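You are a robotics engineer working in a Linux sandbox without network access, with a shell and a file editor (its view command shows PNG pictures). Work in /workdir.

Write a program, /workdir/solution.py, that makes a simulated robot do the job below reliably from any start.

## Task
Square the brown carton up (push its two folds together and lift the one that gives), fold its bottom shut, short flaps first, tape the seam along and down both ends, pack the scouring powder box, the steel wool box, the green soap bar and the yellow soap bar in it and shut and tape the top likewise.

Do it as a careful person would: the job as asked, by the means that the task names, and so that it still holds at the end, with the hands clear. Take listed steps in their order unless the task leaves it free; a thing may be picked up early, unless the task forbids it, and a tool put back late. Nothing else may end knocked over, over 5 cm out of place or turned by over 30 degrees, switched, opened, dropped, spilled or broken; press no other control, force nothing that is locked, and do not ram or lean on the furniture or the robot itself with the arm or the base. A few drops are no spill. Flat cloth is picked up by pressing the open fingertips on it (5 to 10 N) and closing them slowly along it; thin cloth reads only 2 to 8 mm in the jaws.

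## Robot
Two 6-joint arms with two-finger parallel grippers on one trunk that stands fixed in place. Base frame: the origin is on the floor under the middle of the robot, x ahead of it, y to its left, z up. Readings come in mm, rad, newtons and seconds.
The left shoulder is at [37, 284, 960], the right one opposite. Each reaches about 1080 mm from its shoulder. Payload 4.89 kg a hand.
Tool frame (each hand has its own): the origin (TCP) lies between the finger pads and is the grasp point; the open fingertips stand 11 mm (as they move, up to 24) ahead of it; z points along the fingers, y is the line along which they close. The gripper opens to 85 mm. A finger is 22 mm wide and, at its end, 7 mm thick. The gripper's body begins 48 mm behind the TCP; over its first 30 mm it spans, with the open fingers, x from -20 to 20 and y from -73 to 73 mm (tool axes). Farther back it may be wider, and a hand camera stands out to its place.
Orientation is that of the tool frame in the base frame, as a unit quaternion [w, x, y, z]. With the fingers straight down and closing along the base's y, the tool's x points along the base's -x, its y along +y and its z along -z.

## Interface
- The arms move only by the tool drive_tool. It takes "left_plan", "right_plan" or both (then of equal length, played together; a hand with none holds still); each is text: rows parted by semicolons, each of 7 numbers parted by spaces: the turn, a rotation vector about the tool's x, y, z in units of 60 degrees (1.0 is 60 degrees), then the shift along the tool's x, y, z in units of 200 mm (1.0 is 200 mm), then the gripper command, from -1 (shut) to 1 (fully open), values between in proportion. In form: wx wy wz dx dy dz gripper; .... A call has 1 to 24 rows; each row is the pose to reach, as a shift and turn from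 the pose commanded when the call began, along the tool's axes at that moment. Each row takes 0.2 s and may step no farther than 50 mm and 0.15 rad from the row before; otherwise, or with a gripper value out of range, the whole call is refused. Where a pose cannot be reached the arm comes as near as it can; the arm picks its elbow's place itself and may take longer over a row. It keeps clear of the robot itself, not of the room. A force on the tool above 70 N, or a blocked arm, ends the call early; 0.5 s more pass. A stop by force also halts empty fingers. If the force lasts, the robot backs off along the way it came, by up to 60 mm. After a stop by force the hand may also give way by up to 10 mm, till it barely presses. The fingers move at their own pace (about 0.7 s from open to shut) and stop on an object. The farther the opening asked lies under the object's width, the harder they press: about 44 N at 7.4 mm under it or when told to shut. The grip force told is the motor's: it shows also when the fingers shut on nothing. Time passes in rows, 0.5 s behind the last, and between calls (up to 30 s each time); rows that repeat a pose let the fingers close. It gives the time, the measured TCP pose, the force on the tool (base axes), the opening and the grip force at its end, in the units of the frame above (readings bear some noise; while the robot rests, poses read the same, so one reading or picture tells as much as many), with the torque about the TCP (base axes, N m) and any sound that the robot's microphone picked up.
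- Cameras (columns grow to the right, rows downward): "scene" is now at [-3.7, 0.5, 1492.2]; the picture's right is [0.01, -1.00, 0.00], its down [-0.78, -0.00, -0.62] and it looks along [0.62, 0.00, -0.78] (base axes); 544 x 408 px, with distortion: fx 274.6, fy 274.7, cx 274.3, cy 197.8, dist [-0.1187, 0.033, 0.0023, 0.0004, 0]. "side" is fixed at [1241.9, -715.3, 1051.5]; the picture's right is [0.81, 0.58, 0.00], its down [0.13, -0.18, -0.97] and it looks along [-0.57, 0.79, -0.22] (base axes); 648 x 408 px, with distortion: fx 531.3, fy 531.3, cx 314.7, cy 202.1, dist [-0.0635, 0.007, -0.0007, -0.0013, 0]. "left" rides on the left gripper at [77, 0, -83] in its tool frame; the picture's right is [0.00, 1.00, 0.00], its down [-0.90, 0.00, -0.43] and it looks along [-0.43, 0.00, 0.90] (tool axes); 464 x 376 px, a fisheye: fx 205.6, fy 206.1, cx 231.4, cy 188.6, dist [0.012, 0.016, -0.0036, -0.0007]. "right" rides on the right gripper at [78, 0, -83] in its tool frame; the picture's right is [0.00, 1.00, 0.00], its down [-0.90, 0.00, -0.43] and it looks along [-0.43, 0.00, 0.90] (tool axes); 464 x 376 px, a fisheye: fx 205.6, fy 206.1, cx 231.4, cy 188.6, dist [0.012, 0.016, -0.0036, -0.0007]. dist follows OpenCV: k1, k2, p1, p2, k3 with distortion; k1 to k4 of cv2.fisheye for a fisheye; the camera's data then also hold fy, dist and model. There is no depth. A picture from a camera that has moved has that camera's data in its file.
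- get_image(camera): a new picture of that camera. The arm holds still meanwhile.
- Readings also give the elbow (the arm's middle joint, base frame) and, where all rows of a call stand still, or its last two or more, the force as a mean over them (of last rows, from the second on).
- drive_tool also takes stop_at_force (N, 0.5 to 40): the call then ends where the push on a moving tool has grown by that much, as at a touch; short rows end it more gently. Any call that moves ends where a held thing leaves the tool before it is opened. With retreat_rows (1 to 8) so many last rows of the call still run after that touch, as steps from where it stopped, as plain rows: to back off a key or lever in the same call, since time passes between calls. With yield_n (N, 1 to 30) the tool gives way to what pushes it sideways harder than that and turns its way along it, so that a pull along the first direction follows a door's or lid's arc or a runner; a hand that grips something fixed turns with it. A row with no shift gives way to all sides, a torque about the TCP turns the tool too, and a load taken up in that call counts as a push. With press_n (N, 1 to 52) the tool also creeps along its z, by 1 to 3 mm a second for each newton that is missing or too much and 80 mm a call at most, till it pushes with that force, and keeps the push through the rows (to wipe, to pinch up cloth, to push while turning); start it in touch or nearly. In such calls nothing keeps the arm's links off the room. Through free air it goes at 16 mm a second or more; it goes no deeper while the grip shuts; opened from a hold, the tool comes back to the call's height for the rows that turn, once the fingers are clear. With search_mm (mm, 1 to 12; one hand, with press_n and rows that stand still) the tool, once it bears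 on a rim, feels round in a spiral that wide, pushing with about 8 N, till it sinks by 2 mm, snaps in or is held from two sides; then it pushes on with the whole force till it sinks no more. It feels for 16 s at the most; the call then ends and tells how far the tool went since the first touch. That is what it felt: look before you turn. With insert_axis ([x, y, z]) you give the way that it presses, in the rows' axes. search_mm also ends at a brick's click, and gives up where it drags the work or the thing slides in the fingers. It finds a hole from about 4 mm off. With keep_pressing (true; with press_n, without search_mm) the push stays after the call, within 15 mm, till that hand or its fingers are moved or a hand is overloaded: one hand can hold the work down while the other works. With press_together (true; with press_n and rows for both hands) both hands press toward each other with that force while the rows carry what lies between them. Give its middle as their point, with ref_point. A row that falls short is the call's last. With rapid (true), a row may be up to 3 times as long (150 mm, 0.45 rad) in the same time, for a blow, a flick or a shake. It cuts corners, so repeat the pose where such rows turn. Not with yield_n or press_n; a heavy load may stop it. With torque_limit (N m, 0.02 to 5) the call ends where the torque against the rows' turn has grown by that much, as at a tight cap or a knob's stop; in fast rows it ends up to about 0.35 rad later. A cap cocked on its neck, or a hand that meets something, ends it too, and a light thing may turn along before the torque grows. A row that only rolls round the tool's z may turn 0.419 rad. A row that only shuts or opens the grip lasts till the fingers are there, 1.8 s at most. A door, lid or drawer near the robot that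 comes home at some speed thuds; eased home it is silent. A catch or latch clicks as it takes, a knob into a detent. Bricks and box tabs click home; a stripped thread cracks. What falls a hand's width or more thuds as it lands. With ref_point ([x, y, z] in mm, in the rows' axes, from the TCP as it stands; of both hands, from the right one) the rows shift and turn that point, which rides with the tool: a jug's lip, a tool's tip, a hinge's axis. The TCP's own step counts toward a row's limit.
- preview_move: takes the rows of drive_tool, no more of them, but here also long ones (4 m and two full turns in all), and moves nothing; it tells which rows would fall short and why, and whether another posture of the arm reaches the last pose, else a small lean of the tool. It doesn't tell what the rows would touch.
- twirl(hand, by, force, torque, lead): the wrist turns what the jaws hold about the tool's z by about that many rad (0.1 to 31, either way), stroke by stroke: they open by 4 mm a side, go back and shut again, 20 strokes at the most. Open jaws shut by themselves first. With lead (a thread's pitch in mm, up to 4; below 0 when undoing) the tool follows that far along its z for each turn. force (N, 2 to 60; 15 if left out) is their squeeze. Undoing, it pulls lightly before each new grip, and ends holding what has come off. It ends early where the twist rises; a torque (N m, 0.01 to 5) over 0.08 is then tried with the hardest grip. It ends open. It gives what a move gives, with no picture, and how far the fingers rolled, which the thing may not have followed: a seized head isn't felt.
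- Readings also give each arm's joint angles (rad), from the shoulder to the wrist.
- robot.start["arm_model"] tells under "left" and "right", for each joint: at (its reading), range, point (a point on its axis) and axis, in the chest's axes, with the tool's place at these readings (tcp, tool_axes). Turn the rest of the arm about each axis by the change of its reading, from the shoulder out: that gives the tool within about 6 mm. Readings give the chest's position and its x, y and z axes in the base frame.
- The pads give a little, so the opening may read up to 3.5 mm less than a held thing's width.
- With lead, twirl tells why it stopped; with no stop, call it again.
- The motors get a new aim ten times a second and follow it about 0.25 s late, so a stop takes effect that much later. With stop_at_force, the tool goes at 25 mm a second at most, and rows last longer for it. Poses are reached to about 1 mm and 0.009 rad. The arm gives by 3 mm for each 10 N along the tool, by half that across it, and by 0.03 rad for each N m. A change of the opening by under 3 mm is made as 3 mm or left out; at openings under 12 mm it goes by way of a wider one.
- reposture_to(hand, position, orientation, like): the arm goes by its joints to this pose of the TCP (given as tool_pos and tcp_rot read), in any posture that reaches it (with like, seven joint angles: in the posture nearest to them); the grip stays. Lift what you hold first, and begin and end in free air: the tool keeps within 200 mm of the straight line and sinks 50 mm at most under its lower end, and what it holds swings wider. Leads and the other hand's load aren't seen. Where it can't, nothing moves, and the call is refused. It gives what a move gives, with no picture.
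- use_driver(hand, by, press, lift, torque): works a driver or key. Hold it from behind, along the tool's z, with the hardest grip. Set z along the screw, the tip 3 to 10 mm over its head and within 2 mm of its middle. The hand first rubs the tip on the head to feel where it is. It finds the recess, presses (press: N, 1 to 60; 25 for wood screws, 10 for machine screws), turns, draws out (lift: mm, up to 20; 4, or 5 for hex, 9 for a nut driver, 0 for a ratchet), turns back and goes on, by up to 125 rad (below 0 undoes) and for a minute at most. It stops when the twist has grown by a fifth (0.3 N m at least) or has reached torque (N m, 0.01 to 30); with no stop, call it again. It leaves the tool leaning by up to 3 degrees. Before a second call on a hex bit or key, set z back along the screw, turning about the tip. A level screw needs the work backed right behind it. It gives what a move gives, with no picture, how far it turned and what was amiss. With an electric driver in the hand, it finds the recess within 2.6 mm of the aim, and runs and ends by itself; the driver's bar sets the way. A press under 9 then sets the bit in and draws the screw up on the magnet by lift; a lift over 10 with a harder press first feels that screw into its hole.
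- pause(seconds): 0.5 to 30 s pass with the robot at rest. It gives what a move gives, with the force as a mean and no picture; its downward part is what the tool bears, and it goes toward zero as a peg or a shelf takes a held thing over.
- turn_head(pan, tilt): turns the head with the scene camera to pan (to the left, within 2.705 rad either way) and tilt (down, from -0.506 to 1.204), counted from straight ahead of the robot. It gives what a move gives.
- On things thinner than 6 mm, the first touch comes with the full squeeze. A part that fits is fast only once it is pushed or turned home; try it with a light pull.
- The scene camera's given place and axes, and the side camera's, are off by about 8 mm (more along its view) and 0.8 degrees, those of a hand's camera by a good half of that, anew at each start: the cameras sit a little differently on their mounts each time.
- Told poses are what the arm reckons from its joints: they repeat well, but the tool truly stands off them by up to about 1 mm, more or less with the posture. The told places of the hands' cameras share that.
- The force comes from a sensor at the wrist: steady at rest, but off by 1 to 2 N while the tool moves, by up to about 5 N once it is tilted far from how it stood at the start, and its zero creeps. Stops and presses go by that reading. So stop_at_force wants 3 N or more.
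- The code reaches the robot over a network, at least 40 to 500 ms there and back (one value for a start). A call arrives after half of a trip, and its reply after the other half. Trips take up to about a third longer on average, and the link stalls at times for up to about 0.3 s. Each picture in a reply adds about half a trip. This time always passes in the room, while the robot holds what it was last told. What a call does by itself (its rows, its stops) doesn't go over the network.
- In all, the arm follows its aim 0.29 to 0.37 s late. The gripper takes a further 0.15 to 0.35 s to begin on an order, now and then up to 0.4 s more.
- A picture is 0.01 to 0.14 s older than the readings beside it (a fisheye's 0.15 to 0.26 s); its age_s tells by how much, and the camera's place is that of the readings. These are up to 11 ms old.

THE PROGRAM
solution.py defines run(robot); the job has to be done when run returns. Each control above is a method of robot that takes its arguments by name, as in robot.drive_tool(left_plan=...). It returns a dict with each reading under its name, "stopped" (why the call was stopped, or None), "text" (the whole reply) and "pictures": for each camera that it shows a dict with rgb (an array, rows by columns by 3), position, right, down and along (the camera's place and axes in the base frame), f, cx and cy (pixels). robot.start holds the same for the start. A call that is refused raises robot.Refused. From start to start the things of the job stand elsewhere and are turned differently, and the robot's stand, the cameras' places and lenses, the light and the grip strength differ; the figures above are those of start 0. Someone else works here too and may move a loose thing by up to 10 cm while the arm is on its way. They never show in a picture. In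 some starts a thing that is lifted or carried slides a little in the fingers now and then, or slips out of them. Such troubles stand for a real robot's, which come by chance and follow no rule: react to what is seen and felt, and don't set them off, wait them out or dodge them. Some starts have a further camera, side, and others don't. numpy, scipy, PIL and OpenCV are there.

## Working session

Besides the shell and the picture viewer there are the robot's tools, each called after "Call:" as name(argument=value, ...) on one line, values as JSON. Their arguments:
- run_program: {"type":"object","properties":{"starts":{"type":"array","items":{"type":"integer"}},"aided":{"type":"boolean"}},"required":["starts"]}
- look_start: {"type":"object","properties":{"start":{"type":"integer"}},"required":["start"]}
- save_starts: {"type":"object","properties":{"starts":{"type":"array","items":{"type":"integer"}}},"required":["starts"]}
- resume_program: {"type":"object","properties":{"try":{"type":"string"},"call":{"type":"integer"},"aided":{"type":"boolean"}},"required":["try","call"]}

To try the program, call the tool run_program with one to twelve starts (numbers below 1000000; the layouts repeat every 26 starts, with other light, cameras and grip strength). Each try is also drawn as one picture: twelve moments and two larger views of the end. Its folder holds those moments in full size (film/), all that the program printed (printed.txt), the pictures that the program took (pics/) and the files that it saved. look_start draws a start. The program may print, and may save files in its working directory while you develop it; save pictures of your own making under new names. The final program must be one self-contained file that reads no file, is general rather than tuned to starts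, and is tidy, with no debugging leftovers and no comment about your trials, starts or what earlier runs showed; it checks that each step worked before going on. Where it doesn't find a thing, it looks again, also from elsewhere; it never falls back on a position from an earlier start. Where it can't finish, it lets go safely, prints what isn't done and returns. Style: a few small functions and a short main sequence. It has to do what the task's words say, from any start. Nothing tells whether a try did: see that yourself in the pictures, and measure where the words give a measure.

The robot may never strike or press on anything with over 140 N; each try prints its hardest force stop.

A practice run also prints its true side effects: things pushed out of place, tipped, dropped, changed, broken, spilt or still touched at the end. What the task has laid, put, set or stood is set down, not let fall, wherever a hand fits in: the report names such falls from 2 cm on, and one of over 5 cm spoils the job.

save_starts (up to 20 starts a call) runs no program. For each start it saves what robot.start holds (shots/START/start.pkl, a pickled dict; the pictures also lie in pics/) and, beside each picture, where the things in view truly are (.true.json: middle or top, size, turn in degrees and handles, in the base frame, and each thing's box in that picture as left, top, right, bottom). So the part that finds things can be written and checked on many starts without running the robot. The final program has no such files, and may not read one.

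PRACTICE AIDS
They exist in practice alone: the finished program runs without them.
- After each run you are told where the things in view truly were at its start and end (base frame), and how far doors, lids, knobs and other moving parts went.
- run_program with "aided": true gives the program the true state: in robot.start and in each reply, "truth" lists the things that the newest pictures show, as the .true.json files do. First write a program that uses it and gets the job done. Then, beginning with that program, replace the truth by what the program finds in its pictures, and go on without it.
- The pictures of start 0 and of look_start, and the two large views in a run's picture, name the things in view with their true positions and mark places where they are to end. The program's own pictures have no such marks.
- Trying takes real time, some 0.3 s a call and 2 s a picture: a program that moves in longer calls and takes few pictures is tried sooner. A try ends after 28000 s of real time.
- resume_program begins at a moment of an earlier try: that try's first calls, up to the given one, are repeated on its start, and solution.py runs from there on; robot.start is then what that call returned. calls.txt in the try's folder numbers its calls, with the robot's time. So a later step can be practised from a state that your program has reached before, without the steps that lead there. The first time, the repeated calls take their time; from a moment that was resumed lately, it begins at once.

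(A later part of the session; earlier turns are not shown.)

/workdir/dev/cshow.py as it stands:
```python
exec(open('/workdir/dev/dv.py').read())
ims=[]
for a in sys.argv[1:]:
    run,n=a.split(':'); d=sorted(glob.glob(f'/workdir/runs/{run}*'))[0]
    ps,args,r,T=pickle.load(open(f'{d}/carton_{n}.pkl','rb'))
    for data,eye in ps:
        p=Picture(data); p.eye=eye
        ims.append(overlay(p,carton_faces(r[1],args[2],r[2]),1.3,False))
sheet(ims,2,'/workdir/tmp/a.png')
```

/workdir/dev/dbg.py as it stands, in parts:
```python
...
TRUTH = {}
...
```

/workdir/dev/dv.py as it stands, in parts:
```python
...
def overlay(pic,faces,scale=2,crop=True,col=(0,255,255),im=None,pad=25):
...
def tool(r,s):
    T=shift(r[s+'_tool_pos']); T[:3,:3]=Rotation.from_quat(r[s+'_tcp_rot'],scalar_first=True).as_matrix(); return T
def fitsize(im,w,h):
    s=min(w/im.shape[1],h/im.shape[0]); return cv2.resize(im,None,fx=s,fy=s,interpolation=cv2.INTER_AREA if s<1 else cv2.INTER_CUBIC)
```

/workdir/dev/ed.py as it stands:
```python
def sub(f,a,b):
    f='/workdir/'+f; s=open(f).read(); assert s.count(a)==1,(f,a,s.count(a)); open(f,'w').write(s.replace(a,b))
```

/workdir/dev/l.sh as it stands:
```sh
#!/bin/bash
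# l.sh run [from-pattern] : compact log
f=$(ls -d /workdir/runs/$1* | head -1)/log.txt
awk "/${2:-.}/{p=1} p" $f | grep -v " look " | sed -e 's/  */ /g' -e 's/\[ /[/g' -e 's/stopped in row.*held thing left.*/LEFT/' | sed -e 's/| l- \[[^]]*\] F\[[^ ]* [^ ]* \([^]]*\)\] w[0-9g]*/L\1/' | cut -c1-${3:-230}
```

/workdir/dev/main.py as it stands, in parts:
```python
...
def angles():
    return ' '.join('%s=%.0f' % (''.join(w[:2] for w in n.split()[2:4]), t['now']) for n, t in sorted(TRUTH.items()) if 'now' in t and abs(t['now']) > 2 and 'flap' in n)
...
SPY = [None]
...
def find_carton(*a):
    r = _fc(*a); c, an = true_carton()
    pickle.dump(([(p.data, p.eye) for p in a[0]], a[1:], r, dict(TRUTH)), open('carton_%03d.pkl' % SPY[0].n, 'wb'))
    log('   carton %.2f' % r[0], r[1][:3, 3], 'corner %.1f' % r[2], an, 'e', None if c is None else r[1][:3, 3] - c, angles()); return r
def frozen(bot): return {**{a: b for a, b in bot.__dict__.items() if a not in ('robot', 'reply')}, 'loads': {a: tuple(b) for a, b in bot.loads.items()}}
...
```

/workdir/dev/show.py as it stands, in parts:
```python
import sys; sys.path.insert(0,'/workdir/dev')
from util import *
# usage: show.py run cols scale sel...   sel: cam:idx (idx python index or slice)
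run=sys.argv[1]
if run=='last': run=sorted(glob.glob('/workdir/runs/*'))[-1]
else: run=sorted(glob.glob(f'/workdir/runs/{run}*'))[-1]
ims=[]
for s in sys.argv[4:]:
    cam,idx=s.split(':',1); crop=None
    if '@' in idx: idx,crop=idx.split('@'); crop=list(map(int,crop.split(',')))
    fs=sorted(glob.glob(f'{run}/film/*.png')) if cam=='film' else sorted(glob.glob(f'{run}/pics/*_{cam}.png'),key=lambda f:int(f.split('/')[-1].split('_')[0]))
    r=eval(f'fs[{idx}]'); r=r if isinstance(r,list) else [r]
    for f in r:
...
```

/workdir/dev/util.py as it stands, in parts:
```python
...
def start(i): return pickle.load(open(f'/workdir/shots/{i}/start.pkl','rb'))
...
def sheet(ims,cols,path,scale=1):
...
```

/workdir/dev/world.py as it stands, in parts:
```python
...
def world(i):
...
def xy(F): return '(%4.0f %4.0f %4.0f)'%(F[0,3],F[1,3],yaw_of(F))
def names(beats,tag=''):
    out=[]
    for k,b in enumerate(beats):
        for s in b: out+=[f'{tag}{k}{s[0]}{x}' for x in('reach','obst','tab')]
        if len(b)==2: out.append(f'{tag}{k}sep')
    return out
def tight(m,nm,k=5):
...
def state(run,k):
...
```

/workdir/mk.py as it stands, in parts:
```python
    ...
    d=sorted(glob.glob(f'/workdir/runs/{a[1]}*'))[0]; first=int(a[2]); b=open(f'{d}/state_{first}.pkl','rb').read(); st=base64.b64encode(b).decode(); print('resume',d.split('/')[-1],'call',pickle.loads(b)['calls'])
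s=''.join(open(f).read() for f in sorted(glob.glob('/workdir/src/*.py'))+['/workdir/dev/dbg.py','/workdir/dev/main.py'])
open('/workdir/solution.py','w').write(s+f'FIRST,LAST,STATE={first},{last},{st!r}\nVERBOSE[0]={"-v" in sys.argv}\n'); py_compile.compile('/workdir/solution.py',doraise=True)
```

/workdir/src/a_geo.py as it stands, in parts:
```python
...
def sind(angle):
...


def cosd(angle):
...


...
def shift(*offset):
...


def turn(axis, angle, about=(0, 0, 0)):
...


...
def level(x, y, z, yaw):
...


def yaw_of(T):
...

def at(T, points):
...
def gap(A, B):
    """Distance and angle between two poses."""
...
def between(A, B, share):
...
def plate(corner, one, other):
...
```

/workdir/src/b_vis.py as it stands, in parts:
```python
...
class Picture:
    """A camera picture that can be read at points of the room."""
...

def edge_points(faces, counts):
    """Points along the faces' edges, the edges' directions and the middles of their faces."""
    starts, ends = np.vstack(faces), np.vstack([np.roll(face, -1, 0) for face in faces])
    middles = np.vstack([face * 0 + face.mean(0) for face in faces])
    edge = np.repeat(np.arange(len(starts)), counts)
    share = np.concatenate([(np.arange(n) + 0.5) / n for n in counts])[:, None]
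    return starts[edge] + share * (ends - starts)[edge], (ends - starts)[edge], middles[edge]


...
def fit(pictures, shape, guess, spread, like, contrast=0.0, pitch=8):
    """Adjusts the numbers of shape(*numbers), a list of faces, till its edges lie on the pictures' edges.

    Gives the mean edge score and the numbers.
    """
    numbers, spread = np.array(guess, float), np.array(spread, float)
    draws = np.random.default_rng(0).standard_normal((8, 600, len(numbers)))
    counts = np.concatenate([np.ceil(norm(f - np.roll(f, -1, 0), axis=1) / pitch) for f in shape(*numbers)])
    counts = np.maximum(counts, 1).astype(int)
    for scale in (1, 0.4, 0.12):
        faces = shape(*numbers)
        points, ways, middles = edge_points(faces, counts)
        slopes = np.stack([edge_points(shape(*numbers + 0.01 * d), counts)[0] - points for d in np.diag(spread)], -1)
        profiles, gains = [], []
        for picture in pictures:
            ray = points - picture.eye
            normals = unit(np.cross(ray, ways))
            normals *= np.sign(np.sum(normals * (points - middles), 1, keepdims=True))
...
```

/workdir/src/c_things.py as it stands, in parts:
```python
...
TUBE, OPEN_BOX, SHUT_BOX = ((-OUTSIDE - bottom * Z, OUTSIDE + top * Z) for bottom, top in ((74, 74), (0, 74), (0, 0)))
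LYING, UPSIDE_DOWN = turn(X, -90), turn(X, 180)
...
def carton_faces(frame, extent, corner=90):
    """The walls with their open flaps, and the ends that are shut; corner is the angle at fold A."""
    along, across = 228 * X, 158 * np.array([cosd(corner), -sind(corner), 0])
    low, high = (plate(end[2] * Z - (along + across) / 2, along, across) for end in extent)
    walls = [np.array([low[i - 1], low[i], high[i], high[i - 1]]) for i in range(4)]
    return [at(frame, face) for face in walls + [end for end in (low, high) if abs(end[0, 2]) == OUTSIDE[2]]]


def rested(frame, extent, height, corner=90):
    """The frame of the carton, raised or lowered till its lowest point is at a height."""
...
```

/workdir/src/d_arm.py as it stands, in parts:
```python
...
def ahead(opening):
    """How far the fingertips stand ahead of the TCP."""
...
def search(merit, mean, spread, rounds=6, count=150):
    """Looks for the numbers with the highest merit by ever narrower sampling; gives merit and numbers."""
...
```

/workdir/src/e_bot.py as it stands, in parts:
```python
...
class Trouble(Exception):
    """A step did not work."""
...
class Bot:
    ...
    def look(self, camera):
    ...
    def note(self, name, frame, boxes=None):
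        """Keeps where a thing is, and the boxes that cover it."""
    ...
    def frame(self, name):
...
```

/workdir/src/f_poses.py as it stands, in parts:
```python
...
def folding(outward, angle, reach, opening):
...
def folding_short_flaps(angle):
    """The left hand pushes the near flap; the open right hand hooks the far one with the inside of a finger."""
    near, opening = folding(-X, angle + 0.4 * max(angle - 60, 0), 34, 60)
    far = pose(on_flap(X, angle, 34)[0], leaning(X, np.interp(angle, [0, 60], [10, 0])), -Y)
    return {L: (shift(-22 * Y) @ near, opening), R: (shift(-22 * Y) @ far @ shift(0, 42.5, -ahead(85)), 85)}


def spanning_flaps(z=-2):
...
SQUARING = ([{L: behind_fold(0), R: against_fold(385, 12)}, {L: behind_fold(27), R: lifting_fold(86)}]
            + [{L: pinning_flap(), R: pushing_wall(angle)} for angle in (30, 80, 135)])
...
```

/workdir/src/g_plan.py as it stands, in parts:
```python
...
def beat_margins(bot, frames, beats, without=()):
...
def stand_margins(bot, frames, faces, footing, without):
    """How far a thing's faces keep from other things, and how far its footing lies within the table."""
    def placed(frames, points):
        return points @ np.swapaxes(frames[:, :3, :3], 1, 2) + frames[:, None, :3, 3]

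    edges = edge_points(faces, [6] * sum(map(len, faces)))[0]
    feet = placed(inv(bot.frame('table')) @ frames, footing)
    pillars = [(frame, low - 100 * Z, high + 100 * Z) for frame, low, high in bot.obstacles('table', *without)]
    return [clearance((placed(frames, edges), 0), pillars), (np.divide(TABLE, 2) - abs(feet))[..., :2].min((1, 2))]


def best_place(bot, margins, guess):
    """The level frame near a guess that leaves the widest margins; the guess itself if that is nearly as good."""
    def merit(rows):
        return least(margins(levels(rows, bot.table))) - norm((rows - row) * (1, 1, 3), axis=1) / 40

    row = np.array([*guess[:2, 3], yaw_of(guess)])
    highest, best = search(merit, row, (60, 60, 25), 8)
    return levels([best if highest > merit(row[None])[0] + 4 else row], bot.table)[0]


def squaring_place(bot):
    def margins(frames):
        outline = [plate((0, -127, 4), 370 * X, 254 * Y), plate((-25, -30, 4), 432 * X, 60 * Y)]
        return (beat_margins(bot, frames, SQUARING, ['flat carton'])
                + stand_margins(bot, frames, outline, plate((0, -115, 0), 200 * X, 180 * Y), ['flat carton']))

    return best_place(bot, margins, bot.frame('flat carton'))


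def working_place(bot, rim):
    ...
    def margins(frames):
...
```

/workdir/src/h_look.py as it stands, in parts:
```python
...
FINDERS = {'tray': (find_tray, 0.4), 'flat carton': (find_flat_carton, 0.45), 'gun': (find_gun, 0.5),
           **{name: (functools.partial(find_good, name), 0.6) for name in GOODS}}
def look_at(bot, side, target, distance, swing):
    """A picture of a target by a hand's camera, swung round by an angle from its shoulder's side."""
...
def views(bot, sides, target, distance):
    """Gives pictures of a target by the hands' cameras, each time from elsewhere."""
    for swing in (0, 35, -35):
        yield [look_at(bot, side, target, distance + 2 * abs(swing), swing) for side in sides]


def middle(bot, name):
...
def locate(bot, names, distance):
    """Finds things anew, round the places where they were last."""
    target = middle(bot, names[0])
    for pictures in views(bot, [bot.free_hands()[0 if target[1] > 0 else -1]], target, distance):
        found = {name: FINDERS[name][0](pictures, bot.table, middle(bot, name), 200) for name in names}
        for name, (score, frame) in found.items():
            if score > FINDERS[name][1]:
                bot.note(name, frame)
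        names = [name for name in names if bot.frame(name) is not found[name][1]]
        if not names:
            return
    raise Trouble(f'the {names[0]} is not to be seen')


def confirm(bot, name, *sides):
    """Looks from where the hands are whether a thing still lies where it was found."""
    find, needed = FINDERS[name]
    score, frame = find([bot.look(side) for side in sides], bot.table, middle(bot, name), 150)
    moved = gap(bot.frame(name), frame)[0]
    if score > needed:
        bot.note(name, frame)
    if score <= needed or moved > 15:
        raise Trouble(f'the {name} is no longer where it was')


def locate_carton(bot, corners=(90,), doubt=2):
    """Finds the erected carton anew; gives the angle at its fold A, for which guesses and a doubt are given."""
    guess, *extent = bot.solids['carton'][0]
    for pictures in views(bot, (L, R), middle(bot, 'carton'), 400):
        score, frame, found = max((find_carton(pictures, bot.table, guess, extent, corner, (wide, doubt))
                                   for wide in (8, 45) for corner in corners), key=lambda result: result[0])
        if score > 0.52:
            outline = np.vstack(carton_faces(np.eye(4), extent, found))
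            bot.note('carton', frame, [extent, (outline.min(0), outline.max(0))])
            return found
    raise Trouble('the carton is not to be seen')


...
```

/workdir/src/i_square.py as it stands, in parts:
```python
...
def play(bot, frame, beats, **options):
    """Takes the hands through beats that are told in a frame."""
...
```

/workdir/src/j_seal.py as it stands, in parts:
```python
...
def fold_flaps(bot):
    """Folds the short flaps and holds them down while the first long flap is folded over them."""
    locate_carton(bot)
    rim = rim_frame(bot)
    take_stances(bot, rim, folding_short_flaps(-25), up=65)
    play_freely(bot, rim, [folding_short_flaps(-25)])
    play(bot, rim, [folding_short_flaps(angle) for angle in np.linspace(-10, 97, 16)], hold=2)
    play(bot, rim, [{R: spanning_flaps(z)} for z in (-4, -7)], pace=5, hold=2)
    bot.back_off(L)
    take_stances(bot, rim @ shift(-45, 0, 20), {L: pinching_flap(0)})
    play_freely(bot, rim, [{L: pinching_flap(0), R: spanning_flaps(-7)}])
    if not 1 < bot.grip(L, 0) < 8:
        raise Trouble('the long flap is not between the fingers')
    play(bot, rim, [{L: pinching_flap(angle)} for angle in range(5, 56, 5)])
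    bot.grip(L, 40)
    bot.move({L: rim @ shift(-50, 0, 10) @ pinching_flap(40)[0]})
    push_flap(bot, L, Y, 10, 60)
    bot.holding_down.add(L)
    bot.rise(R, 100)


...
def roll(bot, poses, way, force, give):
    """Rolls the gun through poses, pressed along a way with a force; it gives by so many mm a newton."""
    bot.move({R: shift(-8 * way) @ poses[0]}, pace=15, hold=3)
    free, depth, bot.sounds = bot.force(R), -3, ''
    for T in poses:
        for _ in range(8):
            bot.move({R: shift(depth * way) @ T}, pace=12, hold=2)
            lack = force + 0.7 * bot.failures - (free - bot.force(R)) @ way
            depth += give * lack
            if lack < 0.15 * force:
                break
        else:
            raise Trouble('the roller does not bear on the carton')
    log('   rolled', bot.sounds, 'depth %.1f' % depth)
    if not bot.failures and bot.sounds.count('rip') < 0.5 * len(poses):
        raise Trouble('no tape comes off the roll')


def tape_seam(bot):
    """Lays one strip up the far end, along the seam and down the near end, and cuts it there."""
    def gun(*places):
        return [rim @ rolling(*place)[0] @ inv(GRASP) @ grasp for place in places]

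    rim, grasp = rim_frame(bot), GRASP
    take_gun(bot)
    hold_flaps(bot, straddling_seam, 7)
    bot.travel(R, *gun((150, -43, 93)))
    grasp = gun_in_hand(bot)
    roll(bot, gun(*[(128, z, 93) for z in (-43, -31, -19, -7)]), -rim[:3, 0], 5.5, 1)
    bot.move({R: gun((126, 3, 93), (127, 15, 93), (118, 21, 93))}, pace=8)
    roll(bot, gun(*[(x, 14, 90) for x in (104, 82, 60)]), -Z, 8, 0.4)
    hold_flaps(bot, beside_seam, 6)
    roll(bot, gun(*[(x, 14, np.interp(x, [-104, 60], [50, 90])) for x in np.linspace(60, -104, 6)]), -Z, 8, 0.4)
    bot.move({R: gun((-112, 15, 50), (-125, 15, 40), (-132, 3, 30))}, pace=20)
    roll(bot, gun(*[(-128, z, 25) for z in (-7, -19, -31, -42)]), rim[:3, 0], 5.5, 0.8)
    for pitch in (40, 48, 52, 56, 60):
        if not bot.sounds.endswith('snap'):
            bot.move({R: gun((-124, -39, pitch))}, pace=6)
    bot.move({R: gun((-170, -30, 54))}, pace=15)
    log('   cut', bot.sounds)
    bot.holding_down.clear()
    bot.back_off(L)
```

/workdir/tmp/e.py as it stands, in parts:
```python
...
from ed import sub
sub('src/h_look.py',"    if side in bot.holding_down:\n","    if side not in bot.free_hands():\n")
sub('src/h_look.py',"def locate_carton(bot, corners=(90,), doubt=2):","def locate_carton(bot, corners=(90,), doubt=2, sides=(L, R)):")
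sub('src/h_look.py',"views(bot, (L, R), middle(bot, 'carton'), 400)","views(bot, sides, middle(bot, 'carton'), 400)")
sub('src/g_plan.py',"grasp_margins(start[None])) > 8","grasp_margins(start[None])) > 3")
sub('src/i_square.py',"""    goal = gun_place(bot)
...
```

```bash
cd /workdir && dev/l.sh 052_start9 "STEP 0" 110 | grep -v "^#" | awk '/ carton 0/{ if (++c%2) next} {print}' | cut -c1-84 | grep -v "find .* \(box\|bar\)"; dev/l.sh 052_start9 "#315" 170 | head -20
```

```text
 find tray 0.51 (840 74 92.3) 
 find gun 0.82 (882 -544 16.4) 
 find tray 0.50 (836 74 92.2) 
 find flat carton 0.73 (889 -91 -119.3) e(7 2 -0.3)
 find gun 0.83 (879 -540 17.2) 
 find tray 0.46 (844 94 93.7) e(-3 4 0.7)
STEP 1 lay the flat carton ready call 14 t=38
 find flat carton 0.78 (804 -73 -110.9) e(6 3 0.1)
STEP 2 draw the tape gun nearer call 23 t=55
 find gun 0.82 (880 -525 14.9) e(-2 -0 -0.1)
STEP 3 square the carton up call 25 t=58
 carton 0.66 [746.2 -231.4 782.9] corner 29.7 31.3 e [6.2 1.6 -3.1] 
 carton 0.67 [745.4 -231.7 783.3] corner 30.0 31.3 e [5.4 1.3 -2.7] 
 carton 0.66 [746.3 -231.1 783. ] corner 29.8 31.3 e [6.3 1.9 -3. ] 
 carton 0.29 [759.3 -188.3 749.2] corner 4.0 90.7 e [-4.5 -21. -72.8] 
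 carton 0.75 [765. -171.7 822.7] corner 90.9 90.7 e [1.2 -4.4 0.7] 
 carton 0.65 [776.1 -146.6 818.6] corner 71.4 90.7 e [12.4 20.6 -3.4] 
STEP 4 turn its bottom up call 56 t=157
 carton 0.74 [765.2 -171.7 822.7] corner 90.9 90.7 e [1.4 -4.4 0.7] 
 hug 49 squeeze 7.8
 carton 0.72 [706.4 -231.7 870.3] corner 90.8 89.7 e [1.9 -3.4 0.3] 
 hug 43 squeeze 7.4
 carton 0.71 [785.2 -188.5 870.3] corner 88.6 87.7 e [4.2 -3.5 0.3] 
 hug 48 squeeze 6.9
 carton 0.75 [759.7 -151.8 870.3] corner 86.2 87.8 e [3.2 -2.6 0.3] 
STEP 5 bring the tape gun in reach call 90 t=295
 find gun 0.76 (880 -525 15.3) e(-1 -1 0.3)
STEP 6 fold the bottom flaps call 92 t=301
 carton 0.75 [759.6 -152.6 870.3] corner 85.2 87.8 e [3.1 -3.3 0.3] 
STEP 7 shut the bottom call 113 t=363
 carton 0.71 [765.1 -156.4 870.3] corner 91.4 92.4 e [1.9 -3.9 0.3] babo=90 frbo=89 
STEP 8 tape the bottom call 124 t=391
 find gun 0.73 (880 -525 15.2) 
 find gun 0.72 (880 -521 15.2) e(-1 3 0.2)
 in hand 0.44588146 [4.4 -4.6 -0. ]
 rolled ripriprip depth 15.2
 rolled ripriprip depth 2.4
 rolled ripripripriprip depth 5.1
 rolled ripriprip depth 10.9
 cut ripripripsnap
STEP 9 put the tape gun down call 191 t=528
STEP 10 turn the carton upright call 196 t=546
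 carton 0.75 [771.1 -157.3 870.3] corner 89.2 92.4 e [3.1 -3.8 0.3] babo=90 frbo=90 
 hug 43 squeeze 8.4
 carton 0.71 [782.5 -168.1 858.8] corner 89.3 92.4 e [3. -2.6 1.8] babo=90 frbo=90 l
 hug 22 squeeze 9.0
 carton 0.74 [783.9 -169.1 796.3] corner 92.8 92.3 e [4.1 -4.3 1.3] babo=90 frbo=90 
 hug 23 squeeze 7.5
 carton 0.73 [759.1 -139. 796.3] corner 92.4 92.3 e [1.6 -4. 1.3] babo=90 frbo=90 le
STEP 11 pack the scouring powder box call 231 t=677
 grasp left (0, 20, 180, 0) -3
 grasp left (0, 20, 180, 0) -2
 carton 0.75 [759.6 -140.1 796.3] corner 93.9 92.3 e [2.1 -5.1 1.3] babo=90 frbo=90 
 set at -0.9
 packed 0.79
STEP 12 pack the steel wool box call 249 t=720
 grasp left (0, 25, 180, 0) 1
 grasp left (0, 25, 180, 0) 1
 carton 0.70 [761.1 -140.6 796.3] corner 94.8 92.3 e [3.6 -5.6 1.3] babo=90 frbo=90 
 set at -1.2
 packed 0.73
STEP 13 pack the green soap bar call 267 t=762
 grasp right (18, 5, 180, 180) -4
 grasp right (18, 5, 180, 180) -3
 carton 0.64 [758.8 -137. 796.3] corner 90.0 92.3 e [1.3 -2. 1.3] babo=90 frbo=90 le
 set at -0.6
 packed 0.51
STEP 14 pack the yellow soap bar call 286 t=819
 grasp right (18, 5, 0, 0) 4
 grasp right (18, 5, 0, 0) 5
 carton 0.65 [757.2 -135.5 796.3] corner 92.7 92.3 e [-0.3 -0.5 1.3] babo=90 frbo=90
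 set at -0.4
 packed 0.76
STEP 15 bring the tape gun in reach again call 305 t=871
 find gun 0.74 (882 -523 15.9) e(-1 -1 0.9)
STEP 16 fold the top flaps call 307 t=878
 carton 0.67 [761.7 -139.3 796.3] corner 93.5 92.3 e [4.2 -4.3 1.3] babo=90 frbo=90 
 RETRY 321 fold_flaps a hand met something where it should move freely
 carton 0.63 [756.7 -137.2 796.3] corner 92.5 92.3 e [4. -3.2 1.3] babo=90 frbo=90 l
STEP 17 shut the top call 349 t=993
 carton 0.62 [770.7 -139.4 796.3] corner 90.6 92.3 e [4.7 -4.9 1.3] babo=90 bato=89 
STEP 18 tape the top call 360 t=1020
 find gun 0.73 (882 -522 15.9) 
 find gun 0.72 (882 -519 16.0) e(-0 4 1.0)
 in hand 0.49471572 [2.6 -3. -0.2]
 rolled ripriprip depth 11.5
 rolled ripriprip depth 4.6
 rolled ripripripriprip depth 4.6
 rolled ripriprip depth 13.4
 cut ripriprip
STEP 19 put the tape gun down again call 425 t=1152
STEP 20 slide the tape gun back call 430 t=1170
 find gun 0.73 (884 -520 16.6) e(-1 -1 0.6)
 gun from home 7 2
STEP 21 clear the hands call 432 t=1178
ALL DONE t=1187
#315 t=902 | l2 [616 -106 882] F[1.4 0.5 0.8] w60 | r2 [836 -191 891] F[-1. 0.6 0.3] w85 
#316 t=906 | l18 [669 -129 872] F[-10.7 6.3 26.4] w64g10 | r18 [787 -172 854] F[1. -0.6 4.9] w85 
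#317 t=910 L29.8 | r11 [763 -163 863] F[30.7 -8.9 18.1] w83 
#318 t=911 | l2 [641 -115 904] F[1.5 0.4 0. ] w60 LEFT
#319 t=913 | l1 [641 -115 904] F[1.6 0.2 0.2] w60 
#320 t=917 | l4 [657 -16 921] F[1.8 1.3 0.2] w40 
#321 t=919 | l2 [681 -24 909] F[2. 0.8 0.2] w40 | r2 [756 -160 857] F[-0.5 -0.3 4.4] w86 touch 
 RETRY 321 fold_flaps a hand met something where it should move freely
#322 t=921 | l3 [681 -24 909] F[2. 0.9 0.4] w48 
#323 t=923 | l1 [662 -18 924] F[1.7 0.6 -0.1] w48 | r- [756 -160 858] F[0.6 -1. 5.4] w86 
#324 t=924 | l2 [662 -18 974] F[1.7 1. -0.2] w48 | r- [756 -160 858] F[0.1 -0.2 5.2] w86 
#325 t=926 | r3 [756 -160 858] F[0.1 -0.2 5.7] w86 
#326 t=927 | r1 [756 -160 881] F[-0.5 0.6 1.6] w85 
#327 t=928 | r3 [755 -159 972] F[-0.3 -0.3 -0.1] w85 
#328 t=932 | r12 [467 -418 1088] F[0.1 0.5 -1.6] w85 
#329 t=934 | l5 [662 -60 1114] F[0.3 0.4 0.4] w85 
#331 t=937 | r6 [598 -202 1084] F[-0.2 0.2 -1.2] w85 
 carton 0.63 [756.7 -137.2 796.3] corner 92.5 92.3 e [4. -3.2 1.3] babo=90 frbo=90 lebo=90 leto=33 rito=50
 carton 0.63 [756.9 -136.4 796.3] corner 91.3 92.3 e [4.2 -2.4 1.3] babo=90 frbo=90 lebo=90 leto=33 rito=50
#333 t=941 | r6 [467 -418 1088] F[-0.8 0.4 -1.6] w85 
```

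```bash
cd /workdir && dev/l.sh 052_start1 "STEP 0" 150 | grep "find tray"; dev/l.sh 052_start9 "STEP 18" 170 | sed -e 's/ t=.*| r/ r/' | sed -n '12,30p;52,75p' | cut -c1-80; python3 dev/cshow.py 052_start6:060 052_start6:069; cp tmp/a.png tmp/b.png; python3 dev/show.py 052_start1 3 0.9 scene:1 left:1:3
```

```text
 find tray 0.47 (654 71 132.9) 
 find tray 0.60 (661 73 132.9) 
 find tray 0.74 (666 73 133.0) e(0 -2 -0.0)
#371 r24 [990 -360 1013] F[-1.6 0.5 -7.3] w22g28 
#372 r11 [955 -192 984] F[-1.8 1.3 -7.8] w22g26 
 in hand 0.49471572 [2.6 -3. -0.2]
#374 r4 [941 -191 988] F[-1.9 1. -7.8] w22g26 
#375 r3 [936 -189 988] F[-1.4 0.6 -7.5] w22g27 
#376 r3 [932 -188 988] F[0.8 -0.4 -7.8] w22g27 
#377 r3 [931 -188 988] F[0.7 -0.2 -7.3] w22g27 
#378 r3 [928 -187 988] F[3. 0.1 -7.3] w22g27 rip
#379 r4 [928 -187 1000] F[2.2 -0.6 -8.1] w22g27 rip
#380 r3 [927 -187 1000] F[3. -0.3 -7.9] w22g27 
#381 r4 [926 -187 1012] F[2.3 0. -8.8] w22g27 
#382 r3 [925 -187 1012] F[2.8 0.3 -7.9] w22g27 
#383 r4 [924 -186 1024] F[3. -0.8 -7.9] w23g27 rip
 rolled ripriprip depth 11.5
#384 r6 [924 -186 1052] F[-1.6 1.3 -8.4] w22g26 
#385 r5 [901 -180 1054] F[-2.2 1.1 -7.8] w22g27 
#386 r3 [902 -179 1050] F[-1.9 0.7 -7.4] w22g26 
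#387 r3 [901 -179 1046] F[-2.1 0.6 -7.9] w22g27 
#388 r3 [901 -179 1046] F[-1.7 1.1 -1.3] w22g27 rip
#408 r7 [502 -68 969] F[-2.1 0.8 -7.9] w22g27 
#409 r5 [490 -64 945] F[-2.5 0.8 -8.3] w22g27 
#410 r3 [494 -65 946] F[-3.2 0.5 -8.1] w22g27 
#411 r3 [498 -66 946] F[-2.5 0.9 -8.2] w22g26 
#412 r3 [502 -68 946] F[-2.7 1. -7.5] w22g27 
#413 r3 [506 -68 946] F[-4.4 1.6 -7.9] w22g26 
#414 r3 [508 -69 946] F[-7.5 2.8 -7.4] w22g27 rip
#415 r4 [508 -69 934] F[-7.1 2.3 -7.5] w22g26 rip
#416 r4 [508 -69 922] F[-7.3 2. -6.9] w22g27 
#417 r3 [508 -70 911] F[-7.6 2.7 -6.8] w22g27 rip
 rolled ripriprip depth 13.4
#418 r8 [533 -76 950] F[-2.8 0.6 -8.2] w22g26 
#419 r5 [554 -81 966] F[-2.4 1. -8.4] w22g27 
#420 r3 [564 -85 973] F[-2.7 1. -8. ] w22g27 
#421 r3 [576 -88 979] F[-2.4 0.9 -8.6] w22g27 
#422 r3 [587 -91 984] F[-1.9 0.7 -8.3] w22g27 
#423 r5 [525 -73 985] F[-2. 0.9 -7.6] w22g27 
 cut ripriprip
#424 r- [526 -73 985] F[-2.2 1.5 -7.9] w22g27 LEFT
#425 r- [526 -73 985] F[-2.1 1.2 -7.8] w22g27 
STEP 19 put the tape gun down again call 425 t=1152
#426 r24 [814 -359 959] F[-1. 0.2 -6.1] w22g27 snap
#427 r11 [846 -549 813] F[-0.5 0.2 -5.4] w22g26 
#428 r2 [847 -548 772] F[-0.2 0.4 -2.4] w22g26 touch 
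```

View /workdir/tmp/b.png

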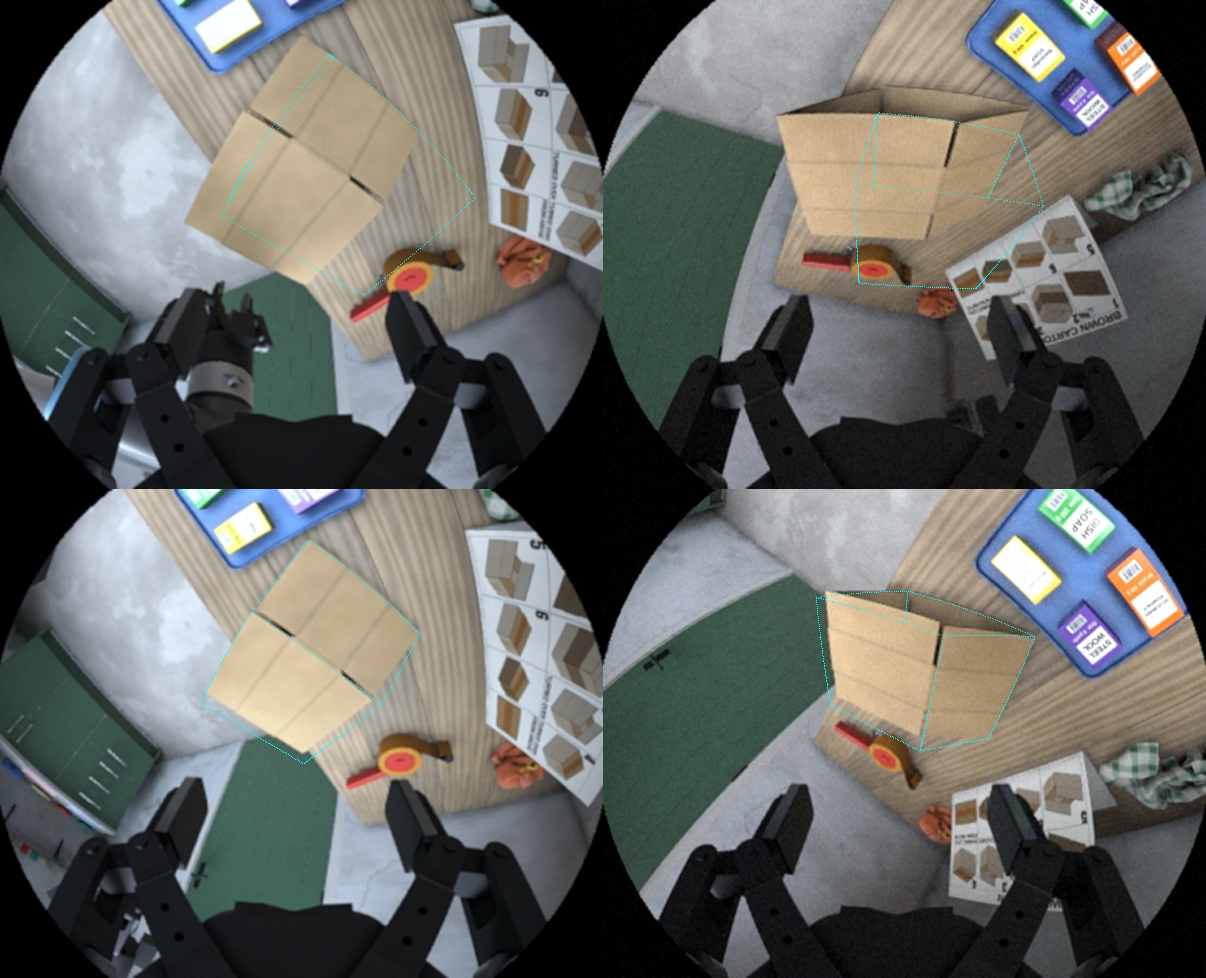

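View /workdir/tmp/a.png

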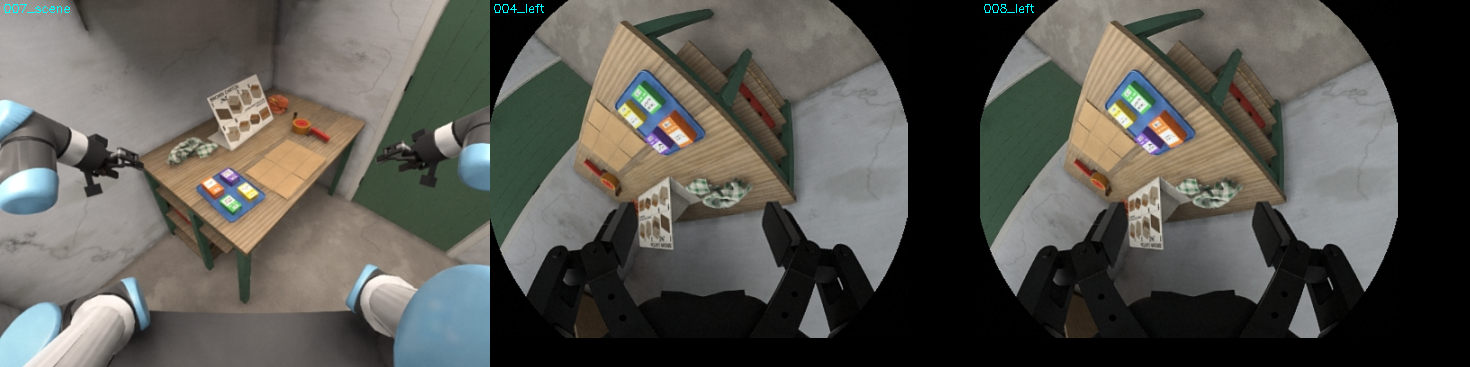

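```bash
cd /workdir && cat > tmp/t2.py <<'E'
exec(open('/workdir/dev/world.py').read())
def log(*a,**k): pass
bot=state('052_start1',1); bot.note('flat carton',level(710,-82,bot.table,-41.7))
g=squaring_place(bot); print(xy(g), xy(bot.frame('tray')), xy(bot.frame('table')))
outline = [plate((0, -127, 4), 370 * X, 254 * Y), plate((-25, -30, 4), 432 * X, 60 * Y)]
m=beat_margins(bot, g[None], SQUARING, ['flat carton'])+ stand_margins(bot, g[None], outline, plate((0, -115, 0), 200 * X, 180 * Y), ['flat carton'])
print(tight(m,names(SQUARING)+['stand','foot'],8))
print(state('052_start6',3).corrections, state('052_start9',3).corrections,state('050',13).corrections)
ims=[]
for n in ('060','064','069'):
    ps,args,r,T=pickle.load(open(f'runs/052_start6/carton_{n}.pkl','rb'))
    for data,eye in ps:
        p=Picture(data); p.eye=eye
        sc,F,c=find_carton([p],args[0],args[1],args[2],31,(8,2)); print(n,'%.2f'%sc,F[:3,3]-(770,-62.5,784.5),yaw_of(F),c)
        Ft=rested(level(770,-62.5,0,-69)@LYING,TUBE,741,31.6)
        ims.append(fitsize(overlay(p,carton_faces(Ft,TUBE,31.6),2),420,400))
sheet(ims,3,'/workdir/tmp/a.png'); print(args[0])
E
python3 tmp/t2.py
```

```text
( 830  -64 -110) ( 666   73  133) (1087 -100  -41)
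0sep=5 1ltab=5 1rtab=5 2lobst=7 0lreach=16 0rreach=28 2ltab=30 0robst=84
{'left': array([ 1.32,  1.09, -0.11]), 'right': array([ 1.83, -2.38, -1.47]), 'scene': (0, 0, 0)} {'left': array([-2.45,  0.82,  4.5 ]), 'right': array([-3.13, -1.44, -0.33]), 'scene': (0, 0, 0)} {'left': array([-5.2 , -5.69, 12.33]), 'right': array([-0.87,  6.11,  2.33]), 'scene': (0, 0, 0)}
060 0.31 [-0.81  5.91 -7.35] -69.87784129512741 26.133080984387373
060 0.57 [ 0.87  7.59 -3.92] -68.54150268925136 28.942186482661473
064 0.29 [ 2.09 -5.91 -1.25] -70.05265826323743 31.175870466157967
064 0.52 [-2.6   9.4  -4.96] -68.33363308588095 28.081469836884303
069 0.29 [ 3.24 -7.67 -2.32] -69.96998425134797 30.27216975210196
069 0.58 [ 0.94  3.19 -2.99] -68.29867501699991 29.71538258732381
742.3537335861078
```

View /workdir/tmp/a.png

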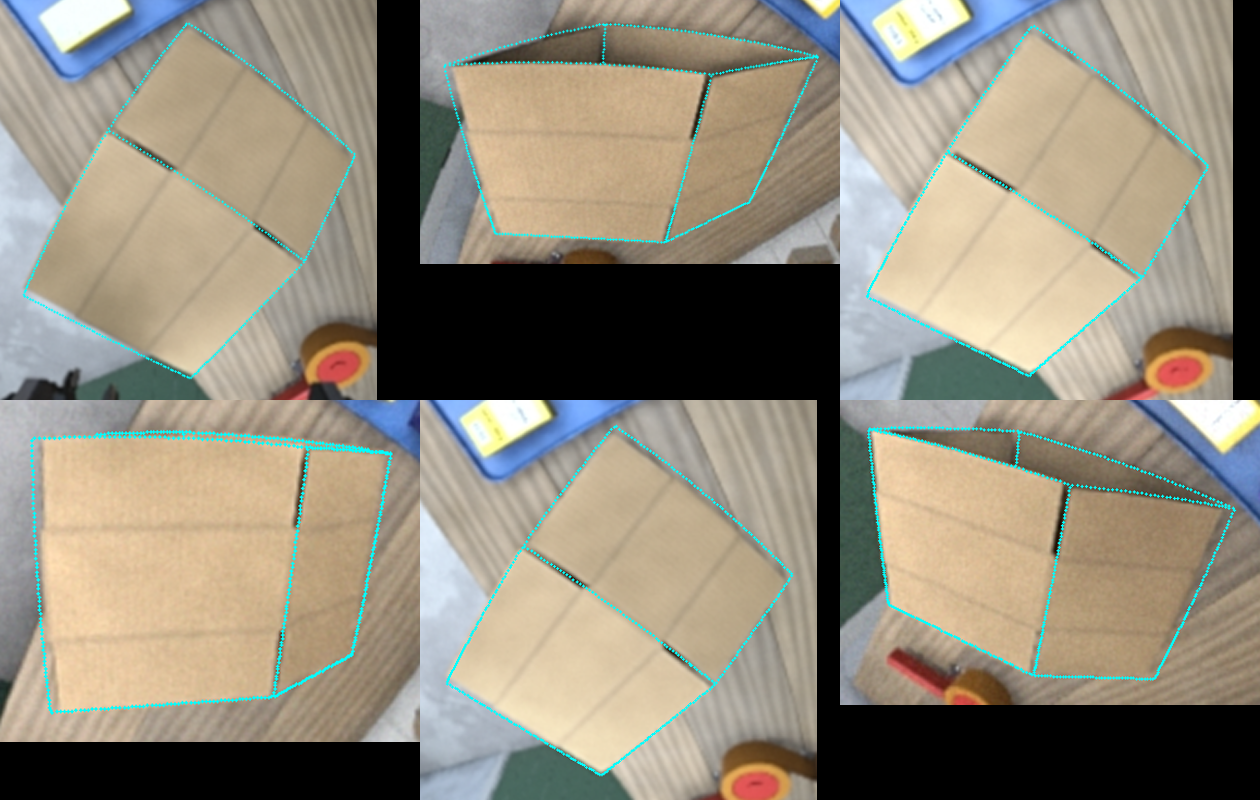

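```bash
cd /workdir
python3 - <<'E'
exec(open('/workdir/dev/ed.py').read())
sub('src/c_things.py',"    along, across = 228 * X, 158 * np.array([cosd(corner), -sind(corner), 0])\n",
"""    slant, walls = turn(Z, -corner), 8 / (1 + abs(cosd(corner)))
    along, across = 220 * X + walls * at(slant, Y), 150 * at(slant, X) - walls * Y
""")
sub('src/f_poses.py',"    near, opening = folding(-X, angle + 0.4 * max(angle - 60, 0), 34, 60)\n","")
sub('src/f_poses.py',"    return {L: (shift(-22 * Y) @ near, opening), R: (shift(-22 * Y) @ far @ shift(0, 42.5, -ahead(85)), 85)}",
"""    return {L: folding(-X, angle + 0.25 * max(angle - 50, 0), 44, 60),
            R: (shift(-22 * Y) @ far @ shift(0, 42.5, -ahead(85)), 85)}""")
sub('src/g_plan.py',"edges = edge_points(faces, [6] * sum(map(len, faces)))[0]","edges = edge_points(faces, point_counts(faces, 14))[0]")
sub('src/b_vis.py','''def edge_points(faces, counts):''','''def point_counts(faces, pitch):
    return np.concatenate([1 + norm(face - np.roll(face, -1, 0), axis=1) // pitch for face in faces]).astype(int)


def edge_points(faces, counts):''')
sub('src/b_vis.py','''    counts = np.concatenate([np.ceil(norm(f - np.roll(f, -1, 0), axis=1) / pitch) for f in shape(*numbers)])
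    counts = np.maximum(counts, 1).astype(int)
''','''    counts = point_counts(shape(*numbers), pitch)
''')
sub('src/g_plan.py',"search(merit, row, (60, 60, 25), 8)","search(merit, row, (60, 60, 30), 9, 300)")
sub('src/g_plan.py','''    def margins(frames):
        outline = [plate((0, -127, 4), 370 * X, 254 * Y), plate((-25, -30, 4), 432 * X, 60 * Y)]
        return (beat_margins(bot, frames, SQUARING, ['flat carton'])
                + stand_margins(bot, frames, outline, plate((0, -115, 0), 200 * X, 180 * Y), ['flat carton']))

    return best_place(bot, margins, bot.frame('flat carton'))
''','''    def margins(frames):
        return (beat_margins(bot, frames, SQUARING, ['flat carton'])
                + stand_margins(bot, frames, outline, plate((0, -115, 0), 200 * X, 180 * Y), ['flat carton'])
                + [passage_margin(bot, 'flat carton', frames, outline[:1]) + 20])

    outline = [plate((0, -127, 4), 370 * X, 254 * Y), plate((-25, -30, 4), 432 * X, 60 * Y)]
    return best_place(bot, margins, bot.frame('flat carton'))
''')
sub('src/g_plan.py','''def best_place(''','''def passage_margin(bot, name, goals, faces):
    """How far a thing keeps from the others while it is slid to each of the goals."""
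    ways = np.array([between(bot.frame(name), goal, share) for goal in goals for share in (0.25, 0.5, 0.75)])
    return stand_margins(bot, ways, faces, faces[0], [name])[0].reshape(-1, 3).min(1)


def best_place(''')
sub('src/h_look.py','''    """Gives pictures of a target by the hands' cameras, each time from elsewhere."""
    for swing in (0, 35, -35):
        yield [look_at(bot, side, target, distance + 2 * abs(swing), swing) for side in sides]
''','''    """Gives ever more pictures of a target, taken from elsewhere, and the share of the usual score that will do."""
    pictures = []
    for swing, share in ((0, 1), (35, 0.8), (-35, 0.7)):
        pictures += [look_at(bot, side, target, distance + 2 * abs(swing), swing) for side in sides]
        yield pictures, share
''')
sub('src/h_look.py',"    for pictures in views(bot, [bot","    for pictures, share in views(bot, [bot")
sub('src/h_look.py',"if score > FINDERS[name][1]:","if score > share * FINDERS[name][1]:")
sub('src/h_look.py',"    for pictures in views(bot, (L, R)","    for pictures, share in views(bot, (L, R)")
sub('src/h_look.py',"if score > 0.52:","if score > share * 0.5:")
sub('src/h_look.py','''def confirm(bot, name, *sides):
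    """Looks from where the hands are whether a thing still lies where it was found."""
    find, needed = FINDERS[name]
    score, frame = find([bot.look(side) for side in sides], bot.table, middle(bot, name), 150)
    moved = gap(bot.frame(name), frame)[0]
    if score > needed:
        bot.note(name, frame)
    if score <= needed or moved > 15:
''','''def confirm(bot, name, side):
    """Looks from where a hand is whether a thing still lies where it was found."""
    find, needed = FINDERS[name]
    score, frame = find([bot.look(side)], bot.table, middle(bot, name), 150)
    moved = gap(bot.frame(name), frame)[0]
    if score > needed:
        bot.note(name, frame)
    if score < needed / 2 or moved > 15:
''')
sub('src/j_seal.py','''        raise Trouble('no tape comes off the roll')
''','''        raise Trouble('no tape comes off the roll')
    return depth
''')
sub('src/j_seal.py',"    roll(bot, gun(*[(-128, z, 25)","    depth = roll(bot, gun(*[(-128, z, 25)")
sub('src/j_seal.py',"gun((-124, -39, pitch))","gun((depth - 129, -39, pitch))")
sub('src/j_seal.py','''    play(bot, rim, [{R: spanning_flaps(z)} for z in (-4, -7)], pace=5, hold=2)
''','''    if (bot.tool(L) - bot.aim[L])[2, 3] > 21:
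        raise Trouble('the short flap does not fold down')
    play(bot, rim, [{R: spanning_flaps(z)} for z in (-4, -7)], pace=5, hold=2)
''')
sub('dev/main.py','''    pickle.dump(([(p.data, p.eye) for p in a[0]], a[1:], r, dict(TRUTH)), open('carton_%03d.pkl' % SPY[0].n, 'wb'))
    log('   carton %.2f' % r[0], r[1][:3, 3], 'corner %.1f' % r[2], an, 'e', None if c is None else r[1][:3, 3] - c, angles()); return r''',
'''    if r[0] < BEST.get(SPY[0].n, -1) + 0.005: return r
    BEST[SPY[0].n] = r[0]
    pickle.dump(([(p.data, p.eye) for p in a[0]], a[1:], r, dict(TRUTH)), open('carton_%03d.pkl' % SPY[0].n, 'wb'))
    log('   carton %.2f' % r[0], r[1][:3, 3].round(), 'corner %.1f' % r[2], an, 'e', None if c is None else (r[1][:3, 3] - c).round(), angles()); return r
BEST = {}''')
E
cat > tmp/t3.py <<'E'
exec(open('/workdir/dev/world.py').read())
def log(*a,**k): pass
outline = [plate((0, -127, 4), 370 * X, 254 * Y), plate((-25, -30, 4), 432 * X, 60 * Y)]
for i in list(range(26))[int(sys.argv[1])::2]:
    bot,w=world(i); f=bot.frame('flat carton'); out=[]
    for k in range(2):
        bot.note('flat carton',f@level(3*k,-2*k,0,k)); t=time.time()
        g=squaring_place(bot)
        m=beat_margins(bot, g[None], SQUARING, ['flat carton'])+ stand_margins(bot, g[None], outline, plate((0, -115, 0), 200 * X, 180 * Y), ['flat carton'])+[passage_margin(bot,'flat carton',g[None],outline[:1])]
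        out.append(xy(g)+' '+tight(m,names(SQUARING)+['stand','foot','pass'],3))
    print(i,' | '.join(out),'%.0fs'%(time.time()-t),flush=True)
E
export OMP_NUM_THREADS=1 OPENBLAS_NUM_THREADS=1; python3 tmp/t3.py 0 > tmp/o1.txt & python3 tmp/t3.py 1 > tmp/o2.txt; wait; sort -n tmp/o1.txt tmp/o2.txt; python3 - <<'E'
exec(open('/workdir/dev/dv.py').read())
T=folding_short_flaps(97)[L][0]; print(at(T,[(11,0,18),(-11,0,18)]))
E
```

```text
0 ( 648  123  -56) 2rreach=2 0sep=9 1rtab=9 | ( 648  124  -56) 2rreach=1 0sep=9 1rtab=9 3s
1 ( 830  -72 -111) 0sep=4 1ltab=4 1rtab=4 | ( 830  -73 -111) 0sep=4 1ltab=4 1rtab=4 3s
2 ( 684   92  -67) 0sep=8 1ltab=8 1rtab=8 | ( 683   91  -67) 0sep=8 1ltab=8 1rtab=8 3s
3 ( 780  -91 -119) 0sep=9 1ltab=9 1rtab=9 | ( 780  -91 -119) 0sep=9 1ltab=9 1rtab=9 3s
4 ( 695   -4  -82) 0sep=7 1ltab=7 1rtab=7 | ( 695   -4  -82) 0sep=6 1ltab=6 1rtab=6 3s
5 ( 655   60  -71) 2rreach=-5 0sep=10 1rtab=10 | ( 654   60  -72) 2rreach=-7 0sep=10 1rtab=10 3s
6 ( 719   95  -72) 0sep=9 1ltab=9 1rtab=9 | ( 717   95  -72) 0sep=9 1ltab=9 1rtab=9 3s
7 ( 664   51  -72) 0sep=9 1ltab=9 1rtab=9 | ( 664   51  -72) 0sep=9 1ltab=9 1rtab=9 3s
8 ( 651  186  -59) 0sep=11 1ltab=11 1rtab=11 | ( 651  186  -59) 0sep=11 1ltab=11 1rtab=11 3s
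9 ( 798  -81 -107) 2rreach=5 0rreach=8 2ltab=15 | ( 798  -80 -107) 2rreach=7 0rreach=8 2ltab=16 3s
10 ( 767  -66 -111) 0rreach=8 2rreach=13 2ltab=23 | ( 691  -50  -89) 0rreach=14 2ltab=14 1rtab=21 3s
11 ( 701  141  -68) 2rreach=10 0sep=10 1rtab=10 | ( 699  140  -68) 2rreach=7 0sep=10 1rtab=10 3s
12 ( 654  194  -60) 0sep=11 1ltab=11 1rtab=11 | ( 654  194  -60) 0sep=11 1ltab=11 1rtab=11 3s
13 ( 642  122  -56) 2rreach=1 0sep=9 1rtab=9 | ( 642  120  -57) 2rreach=-0 0sep=9 1rtab=9 3s
14 ( 628   69  -59) 0sep=8 1ltab=8 1rtab=8 | ( 628   68  -60) 2rreach=7 0sep=8 1rtab=8 3s
15 ( 679  204  -68) 0sep=11 1ltab=11 1rtab=11 | ( 680  205  -67) 0sep=11 1ltab=11 1rtab=11 3s
16 ( 762  -71 -117) 0sep=10 1ltab=10 1rtab=10 | ( 763  -69 -118) 0sep=10 1ltab=10 1rtab=10 3s
17 ( 662  139  -60) 2rreach=8 0sep=10 1rtab=10 | ( 661  139  -59) 2rreach=6 0sep=10 1rtab=10 3s
18 ( 831  -44 -107) 2rreach=2 0rreach=8 2ltab=13 | ( 831  -45 -107) 2rreach=1 0rreach=8 2ltab=12 3s
19 ( 810  -14 -101) 0rreach=9 2lobst=18 1ltab=18 | ( 810  -14 -101) 0rreach=9 0sep=18 1rtab=18 3s
20 ( 827  -63 -108) 0rreach=7 2ltab=15 2lobst=16 | ( 827  -63 -108) 0rreach=7 2ltab=15 2lobst=16 3s
21 ( 680  -40  -89) 0sep=7 1ltab=7 1rtab=7 | ( 680  -40  -89) 0sep=7 1ltab=7 1rtab=7 3s
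22 ( 710  -76  -95) 2rreach=3 0sep=12 1rtab=12 | ( 711  -77  -96) 2rreach=2 0sep=12 1rtab=12 3s
23 ( 640  113  -65) 2rreach=2 0sep=10 1rtab=10 | ( 639  109  -65) 2rreach=-1 0sep=10 1rtab=10 3s
24 ( 809  -61 -114) 2rreach=1 0sep=9 1rtab=9 | ( 808  -61 -114) 2rreach=4 0sep=9 1rtab=9 4s
25 ( 830  -66 -105) 0rreach=8 2lobst=8 2ltab=8 | ( 830  -66 -105) 0rreach=8 2ltab=8 2lobst=8 3s
[[-75.85   0.   -14.16]
 [-57.83   0.    -1.54]]
```

```bash
cd /workdir && sed -i 's/bot.aim\[L\])\[2, 3\] > 21:/bot.aim[L])[2, 3] > 14:/' src/j_seal.py && python3 - <<'E'
exec(open('/workdir/dev/ed.py').read())
sub('dev/world.py',"        for s in b: out+=[f'{tag}{k}{s[0]}{x}' for x in('reach','obst','tab')]","        for s in b: out+=[f'{tag}{k}{s[0]}']")
E
cat > dev/s.sh <<'E'
#!/bin/bash
# s.sh run : summary of a log
dev/l.sh $1 "${2:-.}" 200 | grep -v "^#" | sed -e 's/ \(babo\|frbo\|lebo\|ribo\|bato\)=.*//' -e 's/^STEP \([0-9]*\) .* call/\nS\1/' -e 's/ find \(....\)[a-z ]* \([0-9.]*\) ([^)]*)/ \1 \2/' -e 's/ carton \([0-9.]*\) \[[^]]*\] corner/ C\1/' -e 's/\. / /g; s/\.\]/]/g; s/rip/r/g' | tr '\n' '~' | sed -e 's/~~/\n/g' -e 's/ *~/;/g'; echo
E
chmod +x dev/s.sh; ./mk.py
```

```text
(no output)
```

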